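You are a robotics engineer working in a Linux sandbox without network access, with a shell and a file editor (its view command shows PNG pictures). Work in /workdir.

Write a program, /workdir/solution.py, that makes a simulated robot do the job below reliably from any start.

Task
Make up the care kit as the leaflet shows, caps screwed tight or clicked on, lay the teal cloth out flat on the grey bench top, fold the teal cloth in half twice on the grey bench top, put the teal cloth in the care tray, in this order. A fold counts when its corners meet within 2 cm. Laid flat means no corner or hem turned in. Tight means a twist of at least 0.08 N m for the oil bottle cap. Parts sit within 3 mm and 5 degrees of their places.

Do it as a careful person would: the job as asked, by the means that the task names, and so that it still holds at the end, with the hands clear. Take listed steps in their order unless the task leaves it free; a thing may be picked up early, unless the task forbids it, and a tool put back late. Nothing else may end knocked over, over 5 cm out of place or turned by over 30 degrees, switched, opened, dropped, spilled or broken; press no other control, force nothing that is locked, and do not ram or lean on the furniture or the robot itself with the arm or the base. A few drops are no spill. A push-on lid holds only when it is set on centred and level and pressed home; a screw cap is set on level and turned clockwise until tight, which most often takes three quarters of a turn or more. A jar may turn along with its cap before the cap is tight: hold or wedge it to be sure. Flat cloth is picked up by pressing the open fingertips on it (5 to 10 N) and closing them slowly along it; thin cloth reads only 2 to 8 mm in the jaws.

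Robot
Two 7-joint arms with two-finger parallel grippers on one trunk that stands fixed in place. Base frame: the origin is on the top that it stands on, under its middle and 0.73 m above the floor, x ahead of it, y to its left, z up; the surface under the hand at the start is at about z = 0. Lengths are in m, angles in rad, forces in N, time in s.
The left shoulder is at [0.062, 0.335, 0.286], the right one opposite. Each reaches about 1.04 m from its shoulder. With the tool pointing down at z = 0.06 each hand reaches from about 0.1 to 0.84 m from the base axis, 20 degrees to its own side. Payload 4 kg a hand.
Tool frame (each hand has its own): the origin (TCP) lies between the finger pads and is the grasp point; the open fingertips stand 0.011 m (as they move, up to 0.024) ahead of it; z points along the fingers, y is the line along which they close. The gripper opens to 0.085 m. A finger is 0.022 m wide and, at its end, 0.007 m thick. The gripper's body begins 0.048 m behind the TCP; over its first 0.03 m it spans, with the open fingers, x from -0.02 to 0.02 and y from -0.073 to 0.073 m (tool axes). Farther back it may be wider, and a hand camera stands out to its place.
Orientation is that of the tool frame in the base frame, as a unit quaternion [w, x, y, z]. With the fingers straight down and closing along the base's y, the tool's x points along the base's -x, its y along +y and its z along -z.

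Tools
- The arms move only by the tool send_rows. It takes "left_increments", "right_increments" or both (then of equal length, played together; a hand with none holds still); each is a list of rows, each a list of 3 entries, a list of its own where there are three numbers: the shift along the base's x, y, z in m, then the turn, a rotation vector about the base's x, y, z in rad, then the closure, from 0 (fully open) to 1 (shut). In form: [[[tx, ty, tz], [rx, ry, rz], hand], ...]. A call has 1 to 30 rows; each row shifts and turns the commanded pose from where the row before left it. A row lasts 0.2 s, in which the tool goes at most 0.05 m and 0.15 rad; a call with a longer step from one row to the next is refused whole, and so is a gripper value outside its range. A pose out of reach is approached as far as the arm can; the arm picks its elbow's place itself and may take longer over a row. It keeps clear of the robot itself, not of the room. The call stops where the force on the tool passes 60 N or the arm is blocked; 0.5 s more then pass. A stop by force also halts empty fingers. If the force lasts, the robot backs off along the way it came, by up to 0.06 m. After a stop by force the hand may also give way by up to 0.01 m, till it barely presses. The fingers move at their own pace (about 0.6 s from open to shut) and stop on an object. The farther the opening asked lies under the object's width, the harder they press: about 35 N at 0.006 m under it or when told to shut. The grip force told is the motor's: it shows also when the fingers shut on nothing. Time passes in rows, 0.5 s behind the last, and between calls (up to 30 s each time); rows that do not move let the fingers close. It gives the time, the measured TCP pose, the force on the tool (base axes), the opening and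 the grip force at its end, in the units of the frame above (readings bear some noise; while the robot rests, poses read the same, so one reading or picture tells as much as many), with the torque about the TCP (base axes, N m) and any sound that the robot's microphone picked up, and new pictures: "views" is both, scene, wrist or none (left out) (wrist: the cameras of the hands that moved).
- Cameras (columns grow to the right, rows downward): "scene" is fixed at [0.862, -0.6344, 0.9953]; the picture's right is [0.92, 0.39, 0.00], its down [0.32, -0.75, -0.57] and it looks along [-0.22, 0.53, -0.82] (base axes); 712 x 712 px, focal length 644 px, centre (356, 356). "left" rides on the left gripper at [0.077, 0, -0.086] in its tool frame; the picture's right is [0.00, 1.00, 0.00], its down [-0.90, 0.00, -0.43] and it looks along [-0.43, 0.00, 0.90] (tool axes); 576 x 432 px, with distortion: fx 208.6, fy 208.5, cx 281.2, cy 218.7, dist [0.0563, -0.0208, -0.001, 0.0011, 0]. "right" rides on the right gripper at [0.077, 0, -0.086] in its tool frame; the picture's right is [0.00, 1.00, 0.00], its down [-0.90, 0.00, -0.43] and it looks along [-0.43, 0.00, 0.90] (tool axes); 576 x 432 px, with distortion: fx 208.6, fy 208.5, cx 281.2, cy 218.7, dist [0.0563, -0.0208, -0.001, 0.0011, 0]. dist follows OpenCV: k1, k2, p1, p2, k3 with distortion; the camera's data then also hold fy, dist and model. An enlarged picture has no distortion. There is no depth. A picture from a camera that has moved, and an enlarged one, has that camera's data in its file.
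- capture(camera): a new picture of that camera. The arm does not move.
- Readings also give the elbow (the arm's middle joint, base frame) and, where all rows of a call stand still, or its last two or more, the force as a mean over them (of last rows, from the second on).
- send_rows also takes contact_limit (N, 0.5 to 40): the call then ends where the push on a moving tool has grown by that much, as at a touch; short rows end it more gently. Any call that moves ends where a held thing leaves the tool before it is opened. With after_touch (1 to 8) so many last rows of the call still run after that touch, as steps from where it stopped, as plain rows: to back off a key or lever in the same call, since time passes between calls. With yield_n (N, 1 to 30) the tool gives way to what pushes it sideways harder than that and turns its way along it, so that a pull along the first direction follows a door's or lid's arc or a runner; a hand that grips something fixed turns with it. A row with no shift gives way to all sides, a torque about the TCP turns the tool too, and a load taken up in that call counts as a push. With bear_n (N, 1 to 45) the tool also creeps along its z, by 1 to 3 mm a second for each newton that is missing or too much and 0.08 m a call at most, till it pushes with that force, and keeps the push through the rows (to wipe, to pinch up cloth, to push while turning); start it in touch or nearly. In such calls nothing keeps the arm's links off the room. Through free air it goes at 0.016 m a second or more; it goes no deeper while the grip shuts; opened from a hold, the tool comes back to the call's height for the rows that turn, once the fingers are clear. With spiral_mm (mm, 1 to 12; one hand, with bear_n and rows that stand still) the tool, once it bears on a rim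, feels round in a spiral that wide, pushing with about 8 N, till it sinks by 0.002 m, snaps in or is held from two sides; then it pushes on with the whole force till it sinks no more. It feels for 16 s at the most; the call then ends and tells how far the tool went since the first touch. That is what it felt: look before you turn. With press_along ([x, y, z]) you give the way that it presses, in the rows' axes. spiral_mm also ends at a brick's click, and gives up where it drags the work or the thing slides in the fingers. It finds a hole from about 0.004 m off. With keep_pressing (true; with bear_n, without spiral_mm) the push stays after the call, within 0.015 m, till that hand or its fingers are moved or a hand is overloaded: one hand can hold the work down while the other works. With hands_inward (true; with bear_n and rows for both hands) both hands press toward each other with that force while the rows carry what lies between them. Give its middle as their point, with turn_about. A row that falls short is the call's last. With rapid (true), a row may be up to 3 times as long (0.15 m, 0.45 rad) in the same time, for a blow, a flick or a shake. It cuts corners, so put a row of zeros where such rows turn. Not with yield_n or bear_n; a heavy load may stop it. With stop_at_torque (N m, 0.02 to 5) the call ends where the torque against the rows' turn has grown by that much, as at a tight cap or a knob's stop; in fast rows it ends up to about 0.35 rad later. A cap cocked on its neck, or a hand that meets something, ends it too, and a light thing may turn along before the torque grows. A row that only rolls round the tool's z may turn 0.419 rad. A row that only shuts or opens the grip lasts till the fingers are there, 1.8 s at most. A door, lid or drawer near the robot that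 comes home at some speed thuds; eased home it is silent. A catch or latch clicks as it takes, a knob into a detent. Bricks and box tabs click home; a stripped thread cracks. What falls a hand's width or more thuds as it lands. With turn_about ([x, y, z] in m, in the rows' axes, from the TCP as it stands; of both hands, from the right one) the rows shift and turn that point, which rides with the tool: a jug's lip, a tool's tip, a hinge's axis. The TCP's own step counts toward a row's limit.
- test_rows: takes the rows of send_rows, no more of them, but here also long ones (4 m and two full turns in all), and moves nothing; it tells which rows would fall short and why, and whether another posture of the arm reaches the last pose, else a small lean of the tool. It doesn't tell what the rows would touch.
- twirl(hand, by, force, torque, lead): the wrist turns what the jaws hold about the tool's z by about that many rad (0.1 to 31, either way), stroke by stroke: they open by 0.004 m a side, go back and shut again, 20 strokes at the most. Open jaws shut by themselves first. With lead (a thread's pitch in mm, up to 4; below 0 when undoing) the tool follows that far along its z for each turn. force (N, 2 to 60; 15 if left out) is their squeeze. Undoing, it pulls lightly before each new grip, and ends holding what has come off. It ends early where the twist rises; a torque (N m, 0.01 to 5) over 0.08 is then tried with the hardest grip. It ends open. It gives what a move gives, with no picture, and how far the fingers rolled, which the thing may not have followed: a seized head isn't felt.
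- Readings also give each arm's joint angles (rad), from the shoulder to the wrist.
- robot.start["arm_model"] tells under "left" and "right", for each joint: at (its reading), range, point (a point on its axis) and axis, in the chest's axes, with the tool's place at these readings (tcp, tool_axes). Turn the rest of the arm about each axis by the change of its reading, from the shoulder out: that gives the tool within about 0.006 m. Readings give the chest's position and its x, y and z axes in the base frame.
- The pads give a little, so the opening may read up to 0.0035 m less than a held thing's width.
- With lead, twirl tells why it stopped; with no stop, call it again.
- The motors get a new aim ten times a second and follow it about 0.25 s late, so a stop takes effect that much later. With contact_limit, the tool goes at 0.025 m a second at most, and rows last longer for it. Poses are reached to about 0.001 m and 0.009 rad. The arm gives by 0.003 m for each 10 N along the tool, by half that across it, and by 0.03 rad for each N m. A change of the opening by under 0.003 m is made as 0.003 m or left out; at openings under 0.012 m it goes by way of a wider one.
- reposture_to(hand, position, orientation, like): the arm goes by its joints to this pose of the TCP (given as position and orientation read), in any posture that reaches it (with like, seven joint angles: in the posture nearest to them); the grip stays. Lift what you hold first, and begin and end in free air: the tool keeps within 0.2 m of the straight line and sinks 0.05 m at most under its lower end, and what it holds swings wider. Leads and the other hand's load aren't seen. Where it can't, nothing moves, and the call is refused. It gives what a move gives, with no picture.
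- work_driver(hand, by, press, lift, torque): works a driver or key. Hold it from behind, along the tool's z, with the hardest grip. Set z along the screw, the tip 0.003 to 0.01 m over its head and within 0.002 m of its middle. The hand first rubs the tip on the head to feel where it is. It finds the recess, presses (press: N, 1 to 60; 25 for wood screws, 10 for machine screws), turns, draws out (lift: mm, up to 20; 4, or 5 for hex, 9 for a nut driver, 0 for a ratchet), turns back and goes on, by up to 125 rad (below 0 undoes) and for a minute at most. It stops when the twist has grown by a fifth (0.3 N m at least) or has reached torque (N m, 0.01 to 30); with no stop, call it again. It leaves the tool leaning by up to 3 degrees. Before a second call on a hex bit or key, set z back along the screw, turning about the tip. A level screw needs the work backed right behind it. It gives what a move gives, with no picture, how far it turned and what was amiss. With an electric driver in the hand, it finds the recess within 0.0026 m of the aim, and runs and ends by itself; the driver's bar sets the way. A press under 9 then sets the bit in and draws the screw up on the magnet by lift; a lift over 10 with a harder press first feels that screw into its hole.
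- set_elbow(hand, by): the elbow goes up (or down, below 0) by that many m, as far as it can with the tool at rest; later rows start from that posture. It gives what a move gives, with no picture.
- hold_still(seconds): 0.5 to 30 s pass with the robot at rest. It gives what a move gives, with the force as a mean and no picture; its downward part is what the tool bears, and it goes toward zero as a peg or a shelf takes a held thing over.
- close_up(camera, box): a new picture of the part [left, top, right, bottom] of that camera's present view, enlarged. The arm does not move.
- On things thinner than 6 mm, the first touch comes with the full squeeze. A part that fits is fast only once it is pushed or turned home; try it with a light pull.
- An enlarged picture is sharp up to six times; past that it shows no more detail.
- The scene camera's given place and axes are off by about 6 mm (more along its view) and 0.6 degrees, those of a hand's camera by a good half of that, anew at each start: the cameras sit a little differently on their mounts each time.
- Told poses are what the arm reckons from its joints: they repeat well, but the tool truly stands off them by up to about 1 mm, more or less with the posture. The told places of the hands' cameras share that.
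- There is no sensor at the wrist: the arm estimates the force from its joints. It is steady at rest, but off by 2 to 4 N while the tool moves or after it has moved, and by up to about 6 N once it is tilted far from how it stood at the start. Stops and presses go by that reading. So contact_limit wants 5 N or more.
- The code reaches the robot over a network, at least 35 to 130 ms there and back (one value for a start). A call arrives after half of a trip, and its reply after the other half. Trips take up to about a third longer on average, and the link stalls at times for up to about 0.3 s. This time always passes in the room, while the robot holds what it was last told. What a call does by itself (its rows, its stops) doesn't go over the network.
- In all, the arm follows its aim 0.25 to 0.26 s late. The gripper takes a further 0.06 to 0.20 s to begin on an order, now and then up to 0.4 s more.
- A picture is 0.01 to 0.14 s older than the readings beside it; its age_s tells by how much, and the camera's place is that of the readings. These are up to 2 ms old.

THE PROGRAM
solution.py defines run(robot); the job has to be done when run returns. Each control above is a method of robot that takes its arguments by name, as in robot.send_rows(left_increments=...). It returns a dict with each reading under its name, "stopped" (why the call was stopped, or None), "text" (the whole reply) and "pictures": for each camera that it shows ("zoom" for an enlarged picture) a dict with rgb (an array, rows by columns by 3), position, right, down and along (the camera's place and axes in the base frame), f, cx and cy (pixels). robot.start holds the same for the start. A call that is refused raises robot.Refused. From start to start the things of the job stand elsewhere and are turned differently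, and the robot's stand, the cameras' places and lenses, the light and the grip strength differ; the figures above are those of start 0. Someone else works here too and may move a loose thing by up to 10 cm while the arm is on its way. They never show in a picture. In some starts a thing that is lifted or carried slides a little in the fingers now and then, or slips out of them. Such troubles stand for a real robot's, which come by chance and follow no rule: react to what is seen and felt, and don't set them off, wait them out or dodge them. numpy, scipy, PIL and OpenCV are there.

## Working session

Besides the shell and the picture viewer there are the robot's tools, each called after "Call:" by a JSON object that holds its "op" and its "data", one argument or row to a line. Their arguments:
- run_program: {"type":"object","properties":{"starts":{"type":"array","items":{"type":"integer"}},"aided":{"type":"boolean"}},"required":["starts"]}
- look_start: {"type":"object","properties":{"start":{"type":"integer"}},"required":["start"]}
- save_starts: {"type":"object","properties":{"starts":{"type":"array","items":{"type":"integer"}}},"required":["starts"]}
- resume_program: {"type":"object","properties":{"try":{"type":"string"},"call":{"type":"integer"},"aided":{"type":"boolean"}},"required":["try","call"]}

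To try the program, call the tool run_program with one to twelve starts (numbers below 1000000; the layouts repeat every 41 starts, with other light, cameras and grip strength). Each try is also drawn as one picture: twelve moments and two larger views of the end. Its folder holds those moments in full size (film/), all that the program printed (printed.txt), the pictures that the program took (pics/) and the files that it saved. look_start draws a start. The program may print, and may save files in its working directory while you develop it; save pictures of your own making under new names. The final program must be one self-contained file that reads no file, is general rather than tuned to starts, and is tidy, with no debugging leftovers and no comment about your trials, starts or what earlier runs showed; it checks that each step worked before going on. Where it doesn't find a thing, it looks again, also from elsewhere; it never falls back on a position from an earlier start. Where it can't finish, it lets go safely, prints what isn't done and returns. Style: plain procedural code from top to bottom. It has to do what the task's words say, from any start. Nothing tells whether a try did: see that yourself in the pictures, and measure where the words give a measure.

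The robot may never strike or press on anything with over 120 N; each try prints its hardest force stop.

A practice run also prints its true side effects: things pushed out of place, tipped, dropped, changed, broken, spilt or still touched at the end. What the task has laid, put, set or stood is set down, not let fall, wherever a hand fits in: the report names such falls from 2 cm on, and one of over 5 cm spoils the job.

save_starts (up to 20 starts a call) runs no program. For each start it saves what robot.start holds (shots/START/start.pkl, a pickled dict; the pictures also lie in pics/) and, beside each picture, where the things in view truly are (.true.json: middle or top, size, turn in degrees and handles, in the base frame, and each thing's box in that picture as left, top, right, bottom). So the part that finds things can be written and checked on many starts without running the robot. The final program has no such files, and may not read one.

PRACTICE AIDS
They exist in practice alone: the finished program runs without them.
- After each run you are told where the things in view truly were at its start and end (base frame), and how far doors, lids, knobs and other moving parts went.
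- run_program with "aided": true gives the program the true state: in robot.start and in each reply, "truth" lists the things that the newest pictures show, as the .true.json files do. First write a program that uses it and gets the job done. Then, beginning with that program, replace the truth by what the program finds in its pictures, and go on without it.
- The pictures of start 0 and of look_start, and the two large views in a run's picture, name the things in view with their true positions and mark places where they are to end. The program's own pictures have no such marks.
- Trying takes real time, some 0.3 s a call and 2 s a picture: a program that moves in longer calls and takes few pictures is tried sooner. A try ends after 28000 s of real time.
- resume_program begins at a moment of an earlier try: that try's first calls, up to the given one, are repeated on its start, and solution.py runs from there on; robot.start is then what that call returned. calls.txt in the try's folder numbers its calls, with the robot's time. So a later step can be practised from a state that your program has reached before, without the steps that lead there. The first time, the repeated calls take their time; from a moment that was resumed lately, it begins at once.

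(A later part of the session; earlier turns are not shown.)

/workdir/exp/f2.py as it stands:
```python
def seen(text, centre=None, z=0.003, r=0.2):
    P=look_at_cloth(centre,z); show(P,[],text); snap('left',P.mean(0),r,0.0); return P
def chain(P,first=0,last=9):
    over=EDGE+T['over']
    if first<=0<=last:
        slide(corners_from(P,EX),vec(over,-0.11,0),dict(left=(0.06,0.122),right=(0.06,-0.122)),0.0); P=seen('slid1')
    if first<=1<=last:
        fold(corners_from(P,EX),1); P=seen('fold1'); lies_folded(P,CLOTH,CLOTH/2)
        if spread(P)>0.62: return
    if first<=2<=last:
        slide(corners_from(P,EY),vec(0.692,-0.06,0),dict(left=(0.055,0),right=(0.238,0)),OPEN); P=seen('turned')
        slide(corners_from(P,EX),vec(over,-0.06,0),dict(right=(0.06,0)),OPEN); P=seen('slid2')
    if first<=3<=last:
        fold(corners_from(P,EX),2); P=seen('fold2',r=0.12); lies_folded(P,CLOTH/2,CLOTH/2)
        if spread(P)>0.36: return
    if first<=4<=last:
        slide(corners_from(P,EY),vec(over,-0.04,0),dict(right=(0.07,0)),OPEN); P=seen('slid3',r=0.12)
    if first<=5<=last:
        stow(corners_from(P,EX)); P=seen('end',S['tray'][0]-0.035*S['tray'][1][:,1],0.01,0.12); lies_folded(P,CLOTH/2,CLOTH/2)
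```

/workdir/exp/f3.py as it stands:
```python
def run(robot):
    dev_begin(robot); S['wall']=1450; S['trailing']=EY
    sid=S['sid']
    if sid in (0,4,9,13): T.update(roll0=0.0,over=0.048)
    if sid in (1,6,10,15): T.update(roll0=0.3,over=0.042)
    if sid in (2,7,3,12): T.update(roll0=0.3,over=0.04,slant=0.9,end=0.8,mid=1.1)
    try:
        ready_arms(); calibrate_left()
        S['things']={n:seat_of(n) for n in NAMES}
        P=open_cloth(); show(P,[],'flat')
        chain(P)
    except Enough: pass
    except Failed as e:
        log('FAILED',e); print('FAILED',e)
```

```bash
cd /workdir
for s in 0 1 2 3 6 7 9 13 15; do echo "== $s"; awk '/TRUTH.* flat /{p=1} p' runs/031_start$s/log.txt | grep -E "^(TRUTH|STAGE (clamped|laid|under)|GAPS|CLAMP)|OFF|test|stopped" | sed -E 's/TRUTH ([0-9]* [a-z0-9]*) .*pairs/T \1/; s/CLAMP (\[[^]]*\]) [0-9.]* (\[[^]]*\]).*/CLAMP \1 \2/; s/(GAPS \([^)]*\)).*/\1/' | cut -c1-200 ; done
```

```text
== 0
T 0 flat [283.0, 289.0, 295.0, 295.0, 409.0, 413.0] ((0.694 0.103 0.001) (0.681 -0.192 0.001) (0.398 -0.185 0.003) (0.405 0.11 0.001))
T 0 slid1 [253.0, 260.0, 291.0, 294.0, 389.0, 389.0] ((0.74 0.036 -0.036) (0.74 -0.255 -0.026) (0.482 -0.252 0.003) (0.49 0.042 0.001))
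CLAMP [0.767, -0.109, 0.006] [0.004, 0.0, 0.0312]
STAGE under 25 ((741 36 -36) (740 -255 -26) (482 -252 3) (490 42 1)) (254 260 291 294 389 389)
GAPS (0.0 0.0)
STAGE clamped 28 ((741 35 -37) (752 -253 -2) (482 -252 3) (490 42 1)) (254 270 290 294 389 395)
STAGE laid 32 ((739 34 -38) (741 -254 -21) (482 -252 3) (490 42 1)) (252 260 289 294 387 389)
T 0 fold1 [252.0, 260.0, 289.0, 294.0, 387.0, 389.0] ((0.739 0.034 -0.038) (0.741 -0.254 -0.021) (0.482 -0.252 0.003) (0.49 0.042 0.001))
== 1
T 1 flat [290.0, 290.0, 293.0, 295.0, 406.0, 420.0] ((0.67 -0.192 0.001) (0.687 0.101 0.001) (0.393 0.124 0.001) (0.381 -0.166 0.001))
T 1 slid1 [268.0, 271.0, 290.0, 290.0, 388.0, 404.0] ((0.75 -0.254 -0.03) (0.745 0.036 -0.025) (0.475 0.04 0.001) (0.484 -0.25 0.001))
CLAMP [0.7614, -0.1081, 0.006] [0.004, 0.0, 0.027]
STAGE under 41 ((750 -249 -30) (745 36 -25) (475 40 1) (484 -250 1)) (268 271 285 290 388 400)
GAPS (0.0016 0.0019)
STAGE clamped 44 ((752 -235 12) (744 26 12) (480 38 1) (487 -251 1)) (261 265 266 289 378 386)
STAGE laid 48 ((494 -231 17) (513 27 20) (459 41 1) (474 -248 2)) (30 59 259 275 278 289)
T 1 fold1 [22.0, 37.0, 265.0, 278.0, 281.0, 291.0] ((0.487 -0.238 0.016) (0.488 0.027 0.02) (0.459 0.041 0.001) (0.476 -0.25 0.001))
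T 1 turned [22.0, 33.0, 268.0, 282.0, 283.0, 295.0] ((0.406 -0.005 0.016) (0.674 -0.009 0.016) (0.687 0.017 0.001) (0.392 0.002 0.001))
T 1 slid2 [22.0, 46.0, 262.0, 271.0, 275.0, 287.0] ((0.49 0.003 0.017) (0.761 -0.008 0.008) (0.748 0.017 -0.028) (0.475 0.01 0.002))
CLAMP [0.7578, -0.0626, 0.006] [0.004, 0.0, 0.0256]
STAGE under 60 ((490 3 17) (761 -8 9) (747 10 -28) (475 10 2)) (22 43 261 271 274 287)
GAPS (0.0024 0.0024)
STAGE clamped 63 ((499 1 17) (760 -5 25) (752 -12 11) (484 9 2)) (18 23 253 261 269 277)
STAGE laid 67 ((491 5 14) (483 -1 34) (490 -11 21) (480 9 1)) (17 17 18 22 30 35)
T 1 fold2 [9.0, 10.0, 16.0, 16.0, 16.0, 18.0] ((0.486 0.008 0.008) (0.472 0.003 0.001) (0.476 -0.001 0.016) (0.479 0.008 0.001))
T 1 slid3 [11.0, 17.0, 19.0, 20.0, 22.0, 28.0] ((0.766 0.016 -0.015) (0.754 0.031 -0.016) (0.767 0.028 0.001) (0.756 0.025 -0.025))
CLAMP [0.758, -0.0391, 0.006] [0.004, 0.0, 0.0235]
STAGE under 76 ((766 16 -15) (754 31 -16) (767 28 1) (756 25 -25)) (11 17 19 20 22 28)
GAPS (0.0027 0.0081)
STAGE clamped 79 ((769 3 9) (762 19 25) (752 -9 1) (763 8 3)) (10 20 22 24 25 38)
STAGE laid 83 ((584 317 19) (576 326 36) (568 303 14) (575 321 16)) (10 19 21 21 22 33)
T 1 end [16.0, 17.0, 18.0, 30.0, 32.0, 39.0] ((0.591 0.329 0.02) (0.579 0.339 0.019) (0.581 0.301 0.026) (0.579 0.327 0.007))
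== 2
T 2 flat [287.0, 288.0, 290.0, 293.0, 406.0, 413.0] ((0.373 0.121 0.002) (0.392 -0.166 0.001) (0.685 -0.149 0.001) (0.659 0.14 0.001))
T 2 slid1 [272.0, 277.0, 286.0, 289.0, 393.0, 402.0] ((0.476 0.042 0.001) (0.475 -0.244 0.001) (0.751 -0.25 -0.026) (0.747 0.039 -0.02))
CLAMP [0.76, -0.109, 0.006] [0.004, 0.0, 0.0242]
STAGE under 24 ((476 42 1) (475 -244 1) (751 -250 -26) (747 39 -20)) (272 277 286 289 393 402)
GAPS (0.0017 0.0017)
STAGE clamped 27 ((479 36 1) (487 -253 1) (753 -235 6) (759 26 16)) (261 267 281 289 385 390)
STAGE laid 31 ((473 37 1) (476 -254 1) (493 -227 11) (498 34 23)) (33 33 261 265 290 291)
T 2 fold1 [19.0, 26.0, 275.0, 280.0, 290.0, 295.0] ((0.473 0.037 0.001) (0.476 -0.253 0.001) (0.48 -0.238 0.012) (0.498 0.041 0.008))
T 2 turned [17.0, 28.0, 277.0, 282.0, 291.0, 296.0] ((0.687 0.023 0.001) (0.396 0.012 0.001) (0.41 0.01 0.01) (0.692 -0.004 0.007))
T 2 slid2 [18.0, 29.0, 273.0, 281.0, 287.0, 296.0] ((0.76 0.02 -0.009) (0.473 0.015 0.001) (0.488 0.013 0.01) (0.768 -0.008 -0.009))
CLAMP [0.7517, -0.0594, 0.006] [0.004, 0.0, 0.0123]
STAGE under 43 ((761 13 -10) (473 15 1) (488 13 10) (769 -9 -6)) (18 24 274 282 288 297)
GAPS (0.0023 0.0)
STAGE clamped 46 ((757 13 29) (475 6 1) (489 5 9) (766 -6 20)) (16 23 269 277 283 292)
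STAGE laid 50 ((477 9 33) (461 4 1) (474 3 7) (472 -8 18)) (14 16 23 24 27 36)
T 2 fold2 [6.0, 8.0, 12.0, 19.0, 23.0, 23.0] ((0.474 0.019 0.013) (0.461 0.004 0.001) (0.473 0.003 0.002) (0.468 0.0 0.002))
T 2 slid3 [6.0, 8.0, 11.0, 19.0, 24.0, 24.0] ((0.769 0.025 0.003) (0.751 0.04 -0.004) (0.751 0.029 -0.001) (0.747 0.034 0.0))
CLAMP [0.7435, -0.0337, 0.006] [0.004, 0.0, 0.0088]
  mv t=301.5 w=1127 (l 20 [0.7314, 0.0171, 0.0307] e [10.5, 9.6, 16.0] gap 0.0836 0.0 F [1.4, 10.1, 17.2] q7 0.49 OFF) (r 20 [0.7333, -0.0834, 0.0187] e [6.4, -6.2, 4.0] gap 0.0861 2.6 F [7.6, -5.2, 6
  mv t=303.1 w=1133 (l 15 [0.7277, 0.0159, 0.1594] e [186.9, -292.7, -184.6] gap 0.0853 0.2 F [-1.4, 1.3, -6.7] q7 0.335 OFF) (r 15 [0.7413, -0.0861, 0.0391] e [321.3, 363.9, -240.9] gap 0.0848 0.0 F 
  mv t=304.1 w=1137 (r 12 [0.7384, -0.0957, 0.0315] e [288.4, 354.3, -298.5] gap 0.084 3.1 F [-0.8, -1.6, 1.8] q7 0.846 OFF) stops so far: 2, the hardest at 60 N stopped in row 2 (right hand): the for
T 2 end [8.0, 8.0, 11.0, 19.0, 25.0, 26.0] ((0.769 0.025 0.005) (0.75 0.04 -0.003) (0.751 0.029 0.0) (0.745 0.034 0.0))
== 3
T 3 flat [290.0, 290.0, 291.0, 293.0, 406.0, 417.0] ((0.421 -0.189 0.006) (0.711 -0.168 0.005) (0.698 0.122 0.001) (0.409 0.104 0.001))
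T 3 slid1 [272.0, 291.0, 292.0, 292.0, 405.0, 406.0] ((0.471 -0.253 0.005) (0.763 -0.253 -0.008) (0.752 0.037 -0.026) (0.481 0.039 0.001))
CLAMP [0.7592, -0.1085, 0.006] [0.004, 0.0, 0.0242]
STAGE under 25 ((471 -253 5) (763 -253 -8) (752 37 -26) (481 39 1)) (272 291 292 292 405 406)
GAPS (0.0088 0.0016)
STAGE clamped 28 ((472 -253 5) (762 -247 19) (750 27 8) (483 38 1)) (267 274 290 291 395 399)
STAGE laid 32 ((476 -258 4) (481 -245 28) (490 23 18) (421 22 1)) (28 71 268 275 282 285)
T 3 fold1 [4.0, 29.0, 284.0, 286.0, 290.0, 291.0] ((0.478 -0.259 0.004) (0.481 -0.257 0.005) (0.447 0.025 0.003) (0.418 0.026 0.001))
T 3 turned [4.0, 28.0, 287.0, 290.0, 291.0, 294.0] ((0.397 0.009 0.004) (0.4 0.007 0.005) (0.686 -0.017 0.004) (0.691 0.01 0.001))
T 3 slid2 [4.0, 27.0, 284.0, 286.0, 288.0, 290.0] ((0.47 0.011 0.004) (0.474 0.009 0.004) (0.756 -0.021 -0.007) (0.759 0.005 -0.015))
CLAMP [0.7531, -0.0594, 0.006] [0.004, 0.0, 0.0165]
STAGE under 44 ((470 11 4) (474 9 4) (756 -21 -7) (759 5 -15)) (4 27 284 286 288 290)
GAPS (0.0023 0.002)
STAGE clamped 47 ((473 11 4) (476 9 5) (759 -29 10) (761 -3 21)) (4 28 286 286 289 289)
STAGE laid 51 ((460 12 2) (463 9 3) (477 -16 2) (472 -8 24)) (4 24 28 29 32 33)
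T 3 fold2 [4.0, 27.0, 31.0, 32.0, 35.0, 36.0] ((0.46 0.012 0.002) (0.463 0.009 0.003) (0.474 -0.02 0.003) (0.472 -0.009 0.028))
T 3 slid3 [12.0, 30.0, 30.0, 35.0, 47.0, 56.0] ((0.76 0.038 -0.026) (0.766 0.033 -0.017) (0.744 0.024 0.002) (0.759 0.022 0.028))
CLAMP [0.7647, -0.0339, 0.006] [0.004, 0.0, 0.0242]
STAGE under 60 ((760 38 -26) (766 33 -17) (744 24 2) (759 22 28)) (12 30 30 35 47 56)
GAPS (0.0032 0.0023)
STAGE clamped 63 ((770 25 23) (770 27 26) (735 24 9) (770 20 20)) (4 6 9 37 38 39)
  test right hand would fall short: row 9, 10 (row 9: joint 4 at its end (1 is at the shoulder); short by 0.015 m and 0.14 rad; no clear posture reaches the last pose from here; it does with the tool 
  mv t=336.8 w=1377 (l 11 [0.6359, 0.3701, 0.0473] e [-13.3, -8.4, 8.8] gap 0.0032 34.6 F [-3.1, -8.0, 1.3] q7 0.492 OFF) (r 11 [0.6402, 0.2547, 0.0595] e [-26.6, -0.1, 21.0] gap 0.002 34.6 F [-0.4, 1
STAGE laid 67 ((649 366 45) (648 368 49) (611 367 32) (649 362 41)) (5 6 10 39 40 41)
  mv t=341.5 w=1396 (l 10 [0.6309, 0.4122, 0.1802] e [-12.8, 1.4, 8.5] gap 0.016 0.1 F [-0.6, 1.3, -0.5] q7 0.461 OFF) (r 10 [0.6454, 0.2134, 0.1912] e [-25.1, -8.8, 19.5] gap 0.016 0.0 F [-1.0, -0.1,
  mv t=343.6 w=1398 (l 16 [0.631, 0.4121, 0.2007] e [58.6, 103.8, -143.3] gap 0.0851 0.0 F [-0.8, 2.2, -0.3] q7 0.45 OFF) (r 16 [0.6454, 0.2134, 0.1913] e [225.4, 663.4, -88.7] gap 0.0851 0.1 F [-1.1,
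T 3 end [11.0, 18.0, 23.0, 34.0, 43.0, 44.0] ((0.644 0.399 0.009) (0.654 0.394 0.007) (0.612 0.388 0.01) (0.654 0.382 0.021))
== 6
T 6 flat [289.0, 291.0, 291.0, 293.0, 411.0, 412.0] ((0.394 -0.193 0.001) (0.683 -0.198 0.001) (0.691 0.093 0.001) (0.4 0.1 0.001))
T 6 slid1 [266.0, 266.0, 283.0, 294.0, 389.0, 396.0] ((0.477 -0.252 0.001) (0.741 -0.248 -0.028) (0.749 0.035 -0.026) (0.484 0.042 0.001))
CLAMP [0.7632, -0.1082, 0.006] [0.004, 0.0, 0.0256]
STAGE under 49 ((477 -252 1) (741 -248 -28) (749 35 -26) (484 42 1)) (266 266 283 294 389 396)
GAPS (0.0004 0.0019)
STAGE clamped 52 ((477 -252 1) (743 -237 3) (755 33 4) (485 42 1)) (266 270 270 294 380 398)
  mv t=464.5 w=1649 (l 13 [0.6734, 0.0331, 0.1023] e [42.0, 0.8, -18.2] gap 0.0 20.5 F [-1.5, 1.0, -1.1] q7 1.463 OFF) (r 13 [0.6684, -0.247, 0.1021] e [41.1, -2.2, -18.4] gap 0.0019 19.8 F [1.3, -1.3
STAGE laid 56 ((430 -243 1) (512 -231 9) (653 -26 13) (503 41 1)) (83 165 249 272 293 311)
T 6 fold1 [83.0, 168.0, 250.0, 272.0, 292.0, 312.0] ((0.43 -0.242 0.001) (0.512 -0.231 0.01) (0.656 -0.027 0.009) (0.503 0.041 0.001))
T 6 turned [84.0, 167.0, 250.0, 269.0, 288.0, 312.0] ((0.4 0.024 0.001) (0.432 -0.053 0.01) (0.668 -0.136 0.008) (0.688 0.03 0.001))
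T 6 slid2 [86.0, 167.0, 250.0, 251.0, 268.0, 314.0] ((0.478 0.028 0.001) (0.51 -0.051 0.01) (0.746 -0.136 0.0) (0.744 0.028 -0.029))
CLAMP [0.7599, -0.0606, 0.006] [0.004, 0.0, 0.0263]
STAGE under 68 ((478 28 1) (510 -51 9) (752 -124 9) (744 28 -29)) (86 157 250 253 268 313)
GAPS (0.0 0.0019)
STAGE clamped 71 ((479 25 1) (514 -52 9) (756 -119 -2) (745 34 -30)) (85 156 250 251 268 312)
STAGE laid 75 ((495 34 1) (507 -54 9) (498 -118 7) (628 -74 36)) (65 89 126 140 152 175)
T 6 fold2 [66.0, 89.0, 127.0, 142.0, 154.0, 175.0] ((0.495 0.034 0.001) (0.507 -0.054 0.009) (0.499 -0.12 0.01) (0.629 -0.072 0.039))
T 6 slid3 [68.0, 79.0, 123.0, 140.0, 141.0, 169.0] ((0.753 0.037 -0.029) (0.692 0.003 0.007) (0.625 -0.006 0.012) (0.707 -0.119 0.017))
CLAMP [0.7328, -0.0421, 0.006] [0.004, 0.0, 0.0263]
  mv t=566.7 w=1958 (l 19 [0.7277, 0.0093, 0.0171] e [14.6, 16.0, 23.9] gap 0.0811 0.0 F [2.4, 18.0, 25.9] q7 0.304 OFF) (r 19 [0.7262, -0.0906, 0.0163] e [12.2, -12.6, 23.1] gap 0.0808 0.0 F [6.3, -1
T 6 end [68.0, 79.0, 122.0, 143.0, 143.0, 162.0] ((0.753 0.04 -0.024) (0.689 0.005 0.007) (0.622 -0.005 0.01) (0.714 -0.114 0.008))
== 7
T 7 flat [287.0, 288.0, 295.0, 297.0, 410.0, 415.0] ((0.691 -0.177 0.001) (0.396 -0.172 0.001) (0.397 0.116 0.001) (0.684 0.12 0.003))
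T 7 slid1 [281.0, 282.0, 288.0, 295.0, 405.0, 405.0] ((0.756 -0.254 -0.025) (0.475 -0.249 0.001) (0.477 0.039 0.001) (0.758 0.041 -0.012))
CLAMP [0.7584, -0.1091, 0.006] [0.004, 0.0, 0.0235]
STAGE under 28 ((755 -250 -25) (475 -249 1) (477 39 1) (758 41 -12)) (281 281 288 291 402 405)
GAPS (0.0015 0.0015)
STAGE clamped 31 ((756 -238 10) (477 -250 1) (479 38 1) (756 30 20)) (268 278 279 288 391 396)
STAGE laid 35 ((489 -233 15) (470 -251 1) (477 38 2) (493 36 28)) (30 31 269 272 289 289)
T 7 fold1 [13.0, 16.0, 280.0, 284.0, 290.0, 295.0] ((0.477 -0.241 0.012) (0.47 -0.251 0.001) (0.477 0.039 0.002) (0.489 0.043 0.004))
T 7 turned [14.0, 15.0, 282.0, 286.0, 291.0, 295.0] ((0.407 0.008 0.012) (0.398 0.014 0.001) (0.689 0.015 0.002) (0.693 0.002 0.002))
T 7 slid2 [15.0, 16.0, 268.0, 277.0, 277.0, 286.0] ((0.486 0.013 0.012) (0.476 0.019 0.001) (0.752 0.011 -0.024) (0.761 0.0 -0.021))
CLAMP [0.7536, -0.0605, 0.006] [0.004, 0.0, 0.0228]
  mv t=277.7 w=1053 (l 32 [0.7424, 0.0127, 0.0061] e [7.7, 5.5, 5.4] gap 0.0856 0.8 F [5.4, 6.7, 3.6] q7 0.595 ) (r 32 [0.7389, -0.1378, 0.0172] e [5.7, -9.9, 16.5] gap 0.0809 0.1 F [2.4, -10.6, 20.9]
T 7 fold2 [15.0, 16.0, 268.0, 277.0, 277.0, 286.0] ((0.486 0.013 0.012) (0.476 0.019 0.001) (0.752 0.011 -0.024) (0.761 0.0 -0.021))
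== 9
T 9 flat [291.0, 292.0, 294.0, 294.0, 413.0, 415.0] ((0.389 -0.176 0.004) (0.39 0.115 0.001) (0.682 0.118 0.001) (0.683 -0.176 0.001))
T 9 slid1 [265.0, 273.0, 291.0, 293.0, 395.0, 399.0] ((0.481 -0.252 0.004) (0.484 0.039 0.001) (0.747 0.038 -0.033) (0.752 -0.255 -0.03))
CLAMP [0.764, -0.11, 0.006] [0.004, 0.0, 0.0291]
STAGE under 31 ((481 -252 4) (484 39 1) (746 37 -33) (753 -249 -29)) (264 274 286 291 394 395)
GAPS (0.0 0.0)
STAGE clamped 34 ((481 -252 4) (484 39 1) (747 37 -33) (762 -249 -22)) (265 282 287 291 395 401)
STAGE laid 38 ((481 -252 4) (484 39 1) (747 37 -33) (763 -249 -21)) (265 283 287 291 395 402)
T 9 fold1 [265.0, 283.0, 287.0, 291.0, 395.0, 402.0] ((0.481 -0.252 0.004) (0.484 0.039 0.001) (0.747 0.037 -0.033) (0.763 -0.249 -0.021))
== 13
T 13 flat [283.0, 292.0, 292.0, 294.0, 408.0, 413.0] ((0.38 0.046 0.002) (0.395 -0.237 0.004) (0.689 -0.228 0.006) (0.672 0.063 0.001))
T 13 slid1 [267.0, 278.0, 284.0, 285.0, 386.0, 402.0] ((0.478 0.033 0.003) (0.484 -0.251 0.004) (0.76 -0.251 -0.031) (0.743 0.033 -0.029))
CLAMP [0.7652, -0.1101, 0.006] [0.004, 0.0, 0.0277]
STAGE under 33 ((478 33 3) (484 -251 4) (760 -249 -30) (743 33 -29)) (267 278 283 284 386 400)
GAPS (0.0 0.0016)
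STAGE clamped 36 ((478 33 3) (484 -251 4) (751 -242 17) (743 33 -29)) (267 267 279 284 386 388)
STAGE laid 40 ((489 39 2) (468 -249 5) (508 -241 20) (737 -95 1)) (43 272 281 282 289 310)
T 13 fold1 [37.0, 276.0, 282.0, 283.0, 289.0, 310.0] ((0.489 0.039 0.002) (0.468 -0.249 0.005) (0.505 -0.244 0.003) (0.737 -0.095 0.001))
== 15
T 15 flat [282.0, 285.0, 294.0, 294.0, 406.0, 411.0] ((0.424 -0.186 0.001) (0.706 -0.196 0.003) (0.721 0.098 0.001) (0.427 0.099 0.001))
T 15 slid1 [273.0, 286.0, 287.0, 292.0, 398.0, 406.0] ((0.474 -0.243 0.001) (0.759 -0.254 -0.018) (0.755 0.038 -0.027) (0.484 0.044 0.001))
CLAMP [0.7603, -0.1081, 0.006] [0.004, 0.0, 0.0249]
STAGE under 33 ((474 -243 1) (759 -249 -18) (755 34 -27) (484 44 1)) (273 283 286 287 396 402)
GAPS (0.0015 0.0015)
STAGE clamped 36 ((476 -243 1) (759 -234 15) (766 26 21) (484 44 1)) (260 283 283 287 391 396)
STAGE laid 40 ((475 -244 1) (486 -226 19) (495 34 25) (470 44 1)) (28 36 260 271 280 288)
T 15 fold1 [17.0, 21.0, 278.0, 280.0, 288.0, 289.0] ((0.475 -0.244 0.001) (0.488 -0.234 0.007) (0.491 0.044 0.005) (0.47 0.045 0.001))
T 15 turned [18.0, 21.0, 280.0, 281.0, 290.0, 291.0] ((0.397 0.015 0.001) (0.407 0.001 0.007) (0.687 -0.004 0.005) (0.687 0.017 0.001))
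T 15 slid2 [18.0, 26.0, 265.0, 274.0, 276.0, 286.0] ((0.477 0.018 0.001) (0.487 0.004 0.007) (0.762 -0.005 -0.015) (0.75 0.016 -0.024))
CLAMP [0.7571, -0.0597, 0.006] [0.004, 0.0, 0.0228]
STAGE under 52 ((477 18 1) (487 4 7) (762 -5 -15) (750 15 -24)) (18 25 265 274 276 286)
GAPS (0.0024 0.0112)
STAGE clamped 55 ((479 18 1) (488 4 7) (764 -6 18) (745 0 12)) (18 21 257 267 276 287)
STAGE laid 59 ((477 18 1) (481 0 7) (480 0 22) (496 1 20)) (15 16 19 20 28 32)
T 15 fold2 [8.0, 16.0, 20.0, 22.0, 23.0, 26.0] ((0.476 0.017 0.001) (0.478 -0.006 0.003) (0.471 -0.004 0.005) (0.488 -0.001 0.015))
T 15 slid3 [7.0, 18.0, 21.0, 25.0, 25.0, 38.0] ((0.76 0.024 -0.022) (0.75 0.021 0.001) (0.753 0.027 0.002) (0.757 0.01 0.013))
CLAMP [0.7508, -0.0444, 0.006] [0.004, 0.0, 0.0214]
  mv t=398.9 w=1487 (l 20 [0.7395, -0.0032, 0.0035] e [7.9, 7.9, 5.4] gap 0.0869 1.5 F [4.8, 6.1, 6.1] q7 0.347 ) (r 20 [0.7397, -0.0884, 0.0118] e [8.3, -10.7, 13.7] gap 0.0816 0.1 F [1.4, -11.3, 16.
  mv t=400.5 w=1494 (l 16 [0.722, 0.0057, 0.0316] e [164.3, -283.1, -312.4] gap 0.0845 0.1 F [-6.0, 5.6, -6.2] q7 0.255 OFF) (r 16 [0.736, -0.0875, 0.1434] e [316.0, 362.5, -136.6] gap 0.0851 0.0 F [0
  mv t=404.1 w=1500 (r 11 [0.4528, -0.4497, 0.3467] e [2.8, 0.3, 16.7] gap 0.0851 0.0 F [-0.1, 1.7, -1.9] q7 0.716 OFF) hardest press of base, trunk or arm so far: 47 N stops so far: 1
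  mv t=412.0 w=1508 (l 13 [0.4538, 0.443, 0.3472] e [3.8, -7.0, 17.2] gap 0.0851 0.0 F [0.6, -1.2, -0.4] q7 0.25 OFF) hardest press of base, trunk or arm so far: 47 N stops so far: 1
T 15 end [9.0, 17.0, 20.0, 21.0, 22.0, 34.0] ((0.751 0.022 -0.019) (0.747 0.021 0.001) (0.75 0.029 0.002) (0.755 0.012 0.013))
```

```bash
cd /workdir && ls && wc -l src/*.py exp/f2.py exp/f3.py
```

```text
build.sh
cz.py
exp
fs.py
hang.py
hs.py
kk.py
kl.sh
kv.py
lay.py
lay2.py
lg.sh
mkset.py
mm.py
mock.py
mockc.py
mockf.py
mockk.py
mv.py
pics
plans.py
runs
seq.py
shots
solution.py
src
start0
tmp
tools.py
vs.py
zc.py
  301 src/a_core.py
  121 src/b_sight.py
  305 src/b_things.py
  466 src/bb_kit.py
  474 src/c_cloth.py
  122 src/d_fold.py
   85 src/z_dev.py
   19 exp/f2.py
   14 exp/f3.py
 1907 total
```

```bash
cd /workdir && cat src/d_fold.py exp/f2.py exp/f3.py
```

```text
# ---------------------------------------------------------------- folding and stowing the cloth

T = dict(over=0.043, inset=0.022, back=0.013, slant=0.7, mid=1.0, end=0.65, roll0=0.2, roll1=2.95, lean=0.08, top=0.10)


def corners_from(P, ahead):
    """The outline's corners: near right, far right, far left and near left, with the far side facing ahead."""
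    K = four_sides(P)[0]
    return np.roll(K, 2 - np.argmax((K + np.roll(K, 1, 0)) @ ahead), 0)


def slide(K, goal, marks, gap):
    """Presses on the cloth and draws it till its far side runs along the bench's front edge, with its middle at goal.

    marks: for each hand, how far behind that side and how far to the left it presses.
    """
    ahead, far = unit(K[1] + K[2] - K[0] - K[3]), (K[1] + K[2]) / 2
    turn, depth = -bearing(ahead), np.mean([back for back, _ in marks.values()])
    first, last = far - depth * ahead, goal - depth * EX
    arms = {h: rot(-EZ * turn) @ vec(depth - back, left, 0) for h, (back, left) in marks.items()}
    yaws = {h: easy_yaw(h, first + arm, np.cross(EZ, ahead), turn, last + rot(EZ * turn) @ arm, 0.1 * EX + 2 * arm) for h, arm in arms.items()}

    def poses(t):
        outs = {h: rot(EZ * t * turn) @ arm for h, arm in arms.items()}
        return {h: tips_at(h, first + t * (last - first) + out + 0.003 * EZ, yaws[h] + t * turn, gap,
                           making_way(h, unit(out), yaws[h] + t * turn, 0.17 * (h == "right"))) for h, out in outs.items()}
    legs = [{**poses(t), "speed": 0.075} for t in (0.25, 0.5, 0.75, 1)]
    trace("SLIDE", np.degrees(turn), first, last, [(fits(poses(t)), len(marks) > 1 and arms_apart(poses(t))) for t in (0, 0.5, 1)], np.degrees(list(yaws.values())))
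    if "left" not in marks:
        go("left", vec(0.45, 0.4, 0.33))
    if not done(move(*way_onto(poses(0)))):
        return False
    slid = done(move({"rows": 3}, *legs, {"rows": 1}, bear_n=5))
    trace("stage", "slid", last, 0.2)
    lift_off(marks)
    return slid


def from_the_side(h, p, way, slant, roll, gap, lean):
    """The pose of a hand that comes in from its side at a slant, rolled about its axis, with its lower fingertip at p."""
    out = SIDE_OF[h] * np.cross(EZ, way)
    z, up = -out * np.sin(slant) - EZ * np.cos(slant), EZ * np.sin(slant) - out * np.cos(slant)
    x = way * np.cos(roll) + up * np.sin(roll)
    R = rot(lean * np.cross(way, EZ)) @ np.column_stack([x, np.cross(z, x), z])
    return p + np.sign(R[2, 1]) * R[:, 1] * gap / 2 - reach_of_tips(gap) * R[:, 2], R, gap


def both(grip, middle, slant, roll, wider=0.0, gap=0.0, speed=0.12):
    """A leg that brings the hands' lower fingertips either side of middle."""
    across, lean = np.cross(EZ, grip["way"]) * (grip["half"] + wider), T["lean"] * np.clip((middle[0] - 0.6) / 0.1, 0, 1)
    return {"speed": speed, **{h: from_the_side(h, middle + side * across, grip["way"], slant, roll + grip["rolls"][h], gap, lean)
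                               for h, side in SIDE_OF.items()}}


def clamp(grip, middle):
    """Takes the overhanging corners by their faces, each with a finger from below."""
    C = np.array(TRUTH["teal cloth"]["own_corners"]); C = C[C[:, 0] > 0.725]
    droop = vec(0.004, 0, 0.006 - 0.7 * min(0, C[:, 2].min())) if len(C) else vec(0.004, 0, 0.012)
    low, how = middle - droop, (T["slant"], T["roll0"])
    legs = [both(grip, at(middle - 0.06 * EX, 0.17), *how, 0.09, OPEN, 0.24), both(grip, at(low, 0.03), *how, 0.06, OPEN, 0.24),
            both(grip, low - 0.02 * EZ, *how, 0.06, OPEN), both(grip, low - 0.02 * EZ, *how, 0.008, OPEN, 0.08)]
    trace("CLAMP", middle, grip["half"], droop, C, [[arm_span(h, *leg[h][:2]) for h in HANDS] for leg in legs], reachable(*legs))
    if not done(move(*legs)):
        return False
    trace("stage", "under", middle, grip["half"] + 0.06)
    for h in HANDS: snap(h, tips(h), 0.07)
    move(both(grip, middle, *how, 0, OPEN, 0.05), *[both(grip, middle, *how, 0, gap) for gap in (0.07, 0.055, 0.04, 0.027, 0.015, 0)], {"rows": 3})
    trace("GAPS", [S[h]["gap"] for h in HANDS], [S[h]["force"] for h in HANDS])
    trace("stage", "clamped", middle, grip["half"] + 0.06)
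    for h in HANDS: snap(h, tips(h), 0.07)
    return True


def fold(K, layers):
    """Takes the overhanging end over to the near one."""
    way = unit(K[1] + K[2] - K[0] - K[3])
    grip = dict(way=way, half=norm(K[3] - K[0]) / 2 - T["inset"], rolls=dict(left=0, right=np.pi))
    last = (K[0] + K[3]) / 2 + T["back"] * way + (0.007 + 0.002 * layers) * EZ
    first = at(last + (CLOTH - 2 * T["back"]) * way, 0.006)
    if not clamp(grip, first):
        return False
    legs = []
    for t in np.linspace(0, 1, 11)[1:]:
        height = min(T["top"], 0.24 * t, 0.24 * (1 - t))
        slant = np.interp(t, (0, 0.35, 0.6, 1), (T["slant"], T["mid"], T["mid"], T["end"]))
        roll = np.interp(t, (0, 0.3, 0.6, 1), (T["roll0"], 1.3, 1.8, T["roll1"]))
        legs.append(both(grip, first + t * (last - first) + height * EZ, slant, roll, -0.04 * height))
    trace("FOLD", last, reachable(*legs), min(room(np.vstack([leg[h][0] + hand_points(0) @ leg[h][1].T for h in HANDS]), ["bench"]) for leg in legs))
    move(*legs[:5])
    trace("stage", "hang", (first + last) / 2 + 0.05 * EZ, 0.2)
    move(*legs[5:])
    trace("stage", "laid", last + 0.05 * EX, 0.2)
    for h in HANDS: snap(h, tips(h), 0.07)
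    how = T["end"], T["roll1"]
    move(both(grip, last, *how, 0, 0.02), {"rows": 2}, both(grip, last + 0.004 * EZ, *how, 0.04, 0.02, 0.06),
         both(grip, last + 0.08 * EZ, *how, 0.04, 0.02, 0.2))
    return True


def stow(K):
    """Lifts the folded cloth by its overhanging corners and lays it into the tray's compartment."""
    (c, R), way, length = S["tray"], unit(K[1] + K[2] - K[0] - K[3]), CLOTH / 2 - T["back"]
    grip = dict(way=way, half=norm(K[3] - K[0]) / 2 - T["inset"], rolls=dict(left=0, right=0))
    first = (K[0] + K[3]) / 2 + length * way + 0.006 * EZ
    if not clamp(grip, first):
        return False
    there = dict(grip, way=max((-R[:, 1], R[:, 0], -R[:, 0], R[:, 1]), key=lambda d: d[0]))
    last = c + R @ vec(0, -0.035, 0.016) + (length - CLOTH / 4) * there["way"]
    legs = [both(grip, first - back * way + z * EZ, 0.8, roll) for back, z, roll in ((0.02, 0.035, 0.7), (0.08, 0.11, 1.3), (0.11, 0.17, 1.45))]
    legs += [both(there, last - back * there["way"] + z * EZ, slant, roll, speed=0.15) for back, z, slant, roll in (
        (length + 0.008, length + 0.035, 0.7, 1.45), (length - 0.015, length - 0.02, 0.7, 1.2), (0.045, 0.04, 0.55, 0.7), (0.012, 0.012, 0.45, 0.3), (0, 0, 0.45, 0.1))]
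    trace("STOW", last, reachable(*legs), [room(np.vstack([leg[h][0] + hand_points(0) @ leg[h][1].T for h in HANDS]), ["bench"]) for leg in legs])
    move(*legs[:4], {"rows": 3})
    trace("stage", "hang", last + 0.07 * (EZ - there["way"]), 0.15)
    move(*legs[4:])
    trace("stage", "laid", last - 0.05 * there["way"], 0.15)
    for h in HANDS: snap(h, tips(h), 0.07)
    move(both(there, last, 0.45, 0.1, 0, 0.016), {"rows": 2}, both(there, last + 0.035 * EZ, 0.45, 0.1, 0.03, 0.016, 0.06),
         both(there, last + 0.13 * EZ, 0.45, 0.1, 0.04, 0.016, 0.2))
    return True
def seen(text, centre=None, z=0.003, r=0.2):
    P=look_at_cloth(centre,z); show(P,[],text); snap('left',P.mean(0),r,0.0); return P
def chain(P,first=0,last=9):
    over=EDGE+T['over']
    if first<=0<=last:
        slide(corners_from(P,EX),vec(over,-0.11,0),dict(left=(0.06,0.122),right=(0.06,-0.122)),0.0); P=seen('slid1')
    if first<=1<=last:
        fold(corners_from(P,EX),1); P=seen('fold1'); lies_folded(P,CLOTH,CLOTH/2)
        if spread(P)>0.62: return
    if first<=2<=last:
        slide(corners_from(P,EY),vec(0.692,-0.06,0),dict(left=(0.055,0),right=(0.238,0)),OPEN); P=seen('turned')
        slide(corners_from(P,EX),vec(over,-0.06,0),dict(right=(0.06,0)),OPEN); P=seen('slid2')
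    if first<=3<=last:
        fold(corners_from(P,EX),2); P=seen('fold2',r=0.12); lies_folded(P,CLOTH/2,CLOTH/2)
        if spread(P)>0.36: return
    if first<=4<=last:
        slide(corners_from(P,EY),vec(over,-0.04,0),dict(right=(0.07,0)),OPEN); P=seen('slid3',r=0.12)
    if first<=5<=last:
        stow(corners_from(P,EX)); P=seen('end',S['tray'][0]-0.035*S['tray'][1][:,1],0.01,0.12); lies_folded(P,CLOTH/2,CLOTH/2)
def run(robot):
    dev_begin(robot); S['wall']=1450; S['trailing']=EY
    sid=S['sid']
    if sid in (0,4,9,13): T.update(roll0=0.0,over=0.048)
    if sid in (1,6,10,15): T.update(roll0=0.3,over=0.042)
    if sid in (2,7,3,12): T.update(roll0=0.3,over=0.04,slant=0.9,end=0.8,mid=1.1)
    try:
        ready_arms(); calibrate_left()
        S['things']={n:seat_of(n) for n in NAMES}
        P=open_cloth(); show(P,[],'flat')
        chain(P)
    except Enough: pass
    except Failed as e:
        log('FAILED',e); print('FAILED',e)
```

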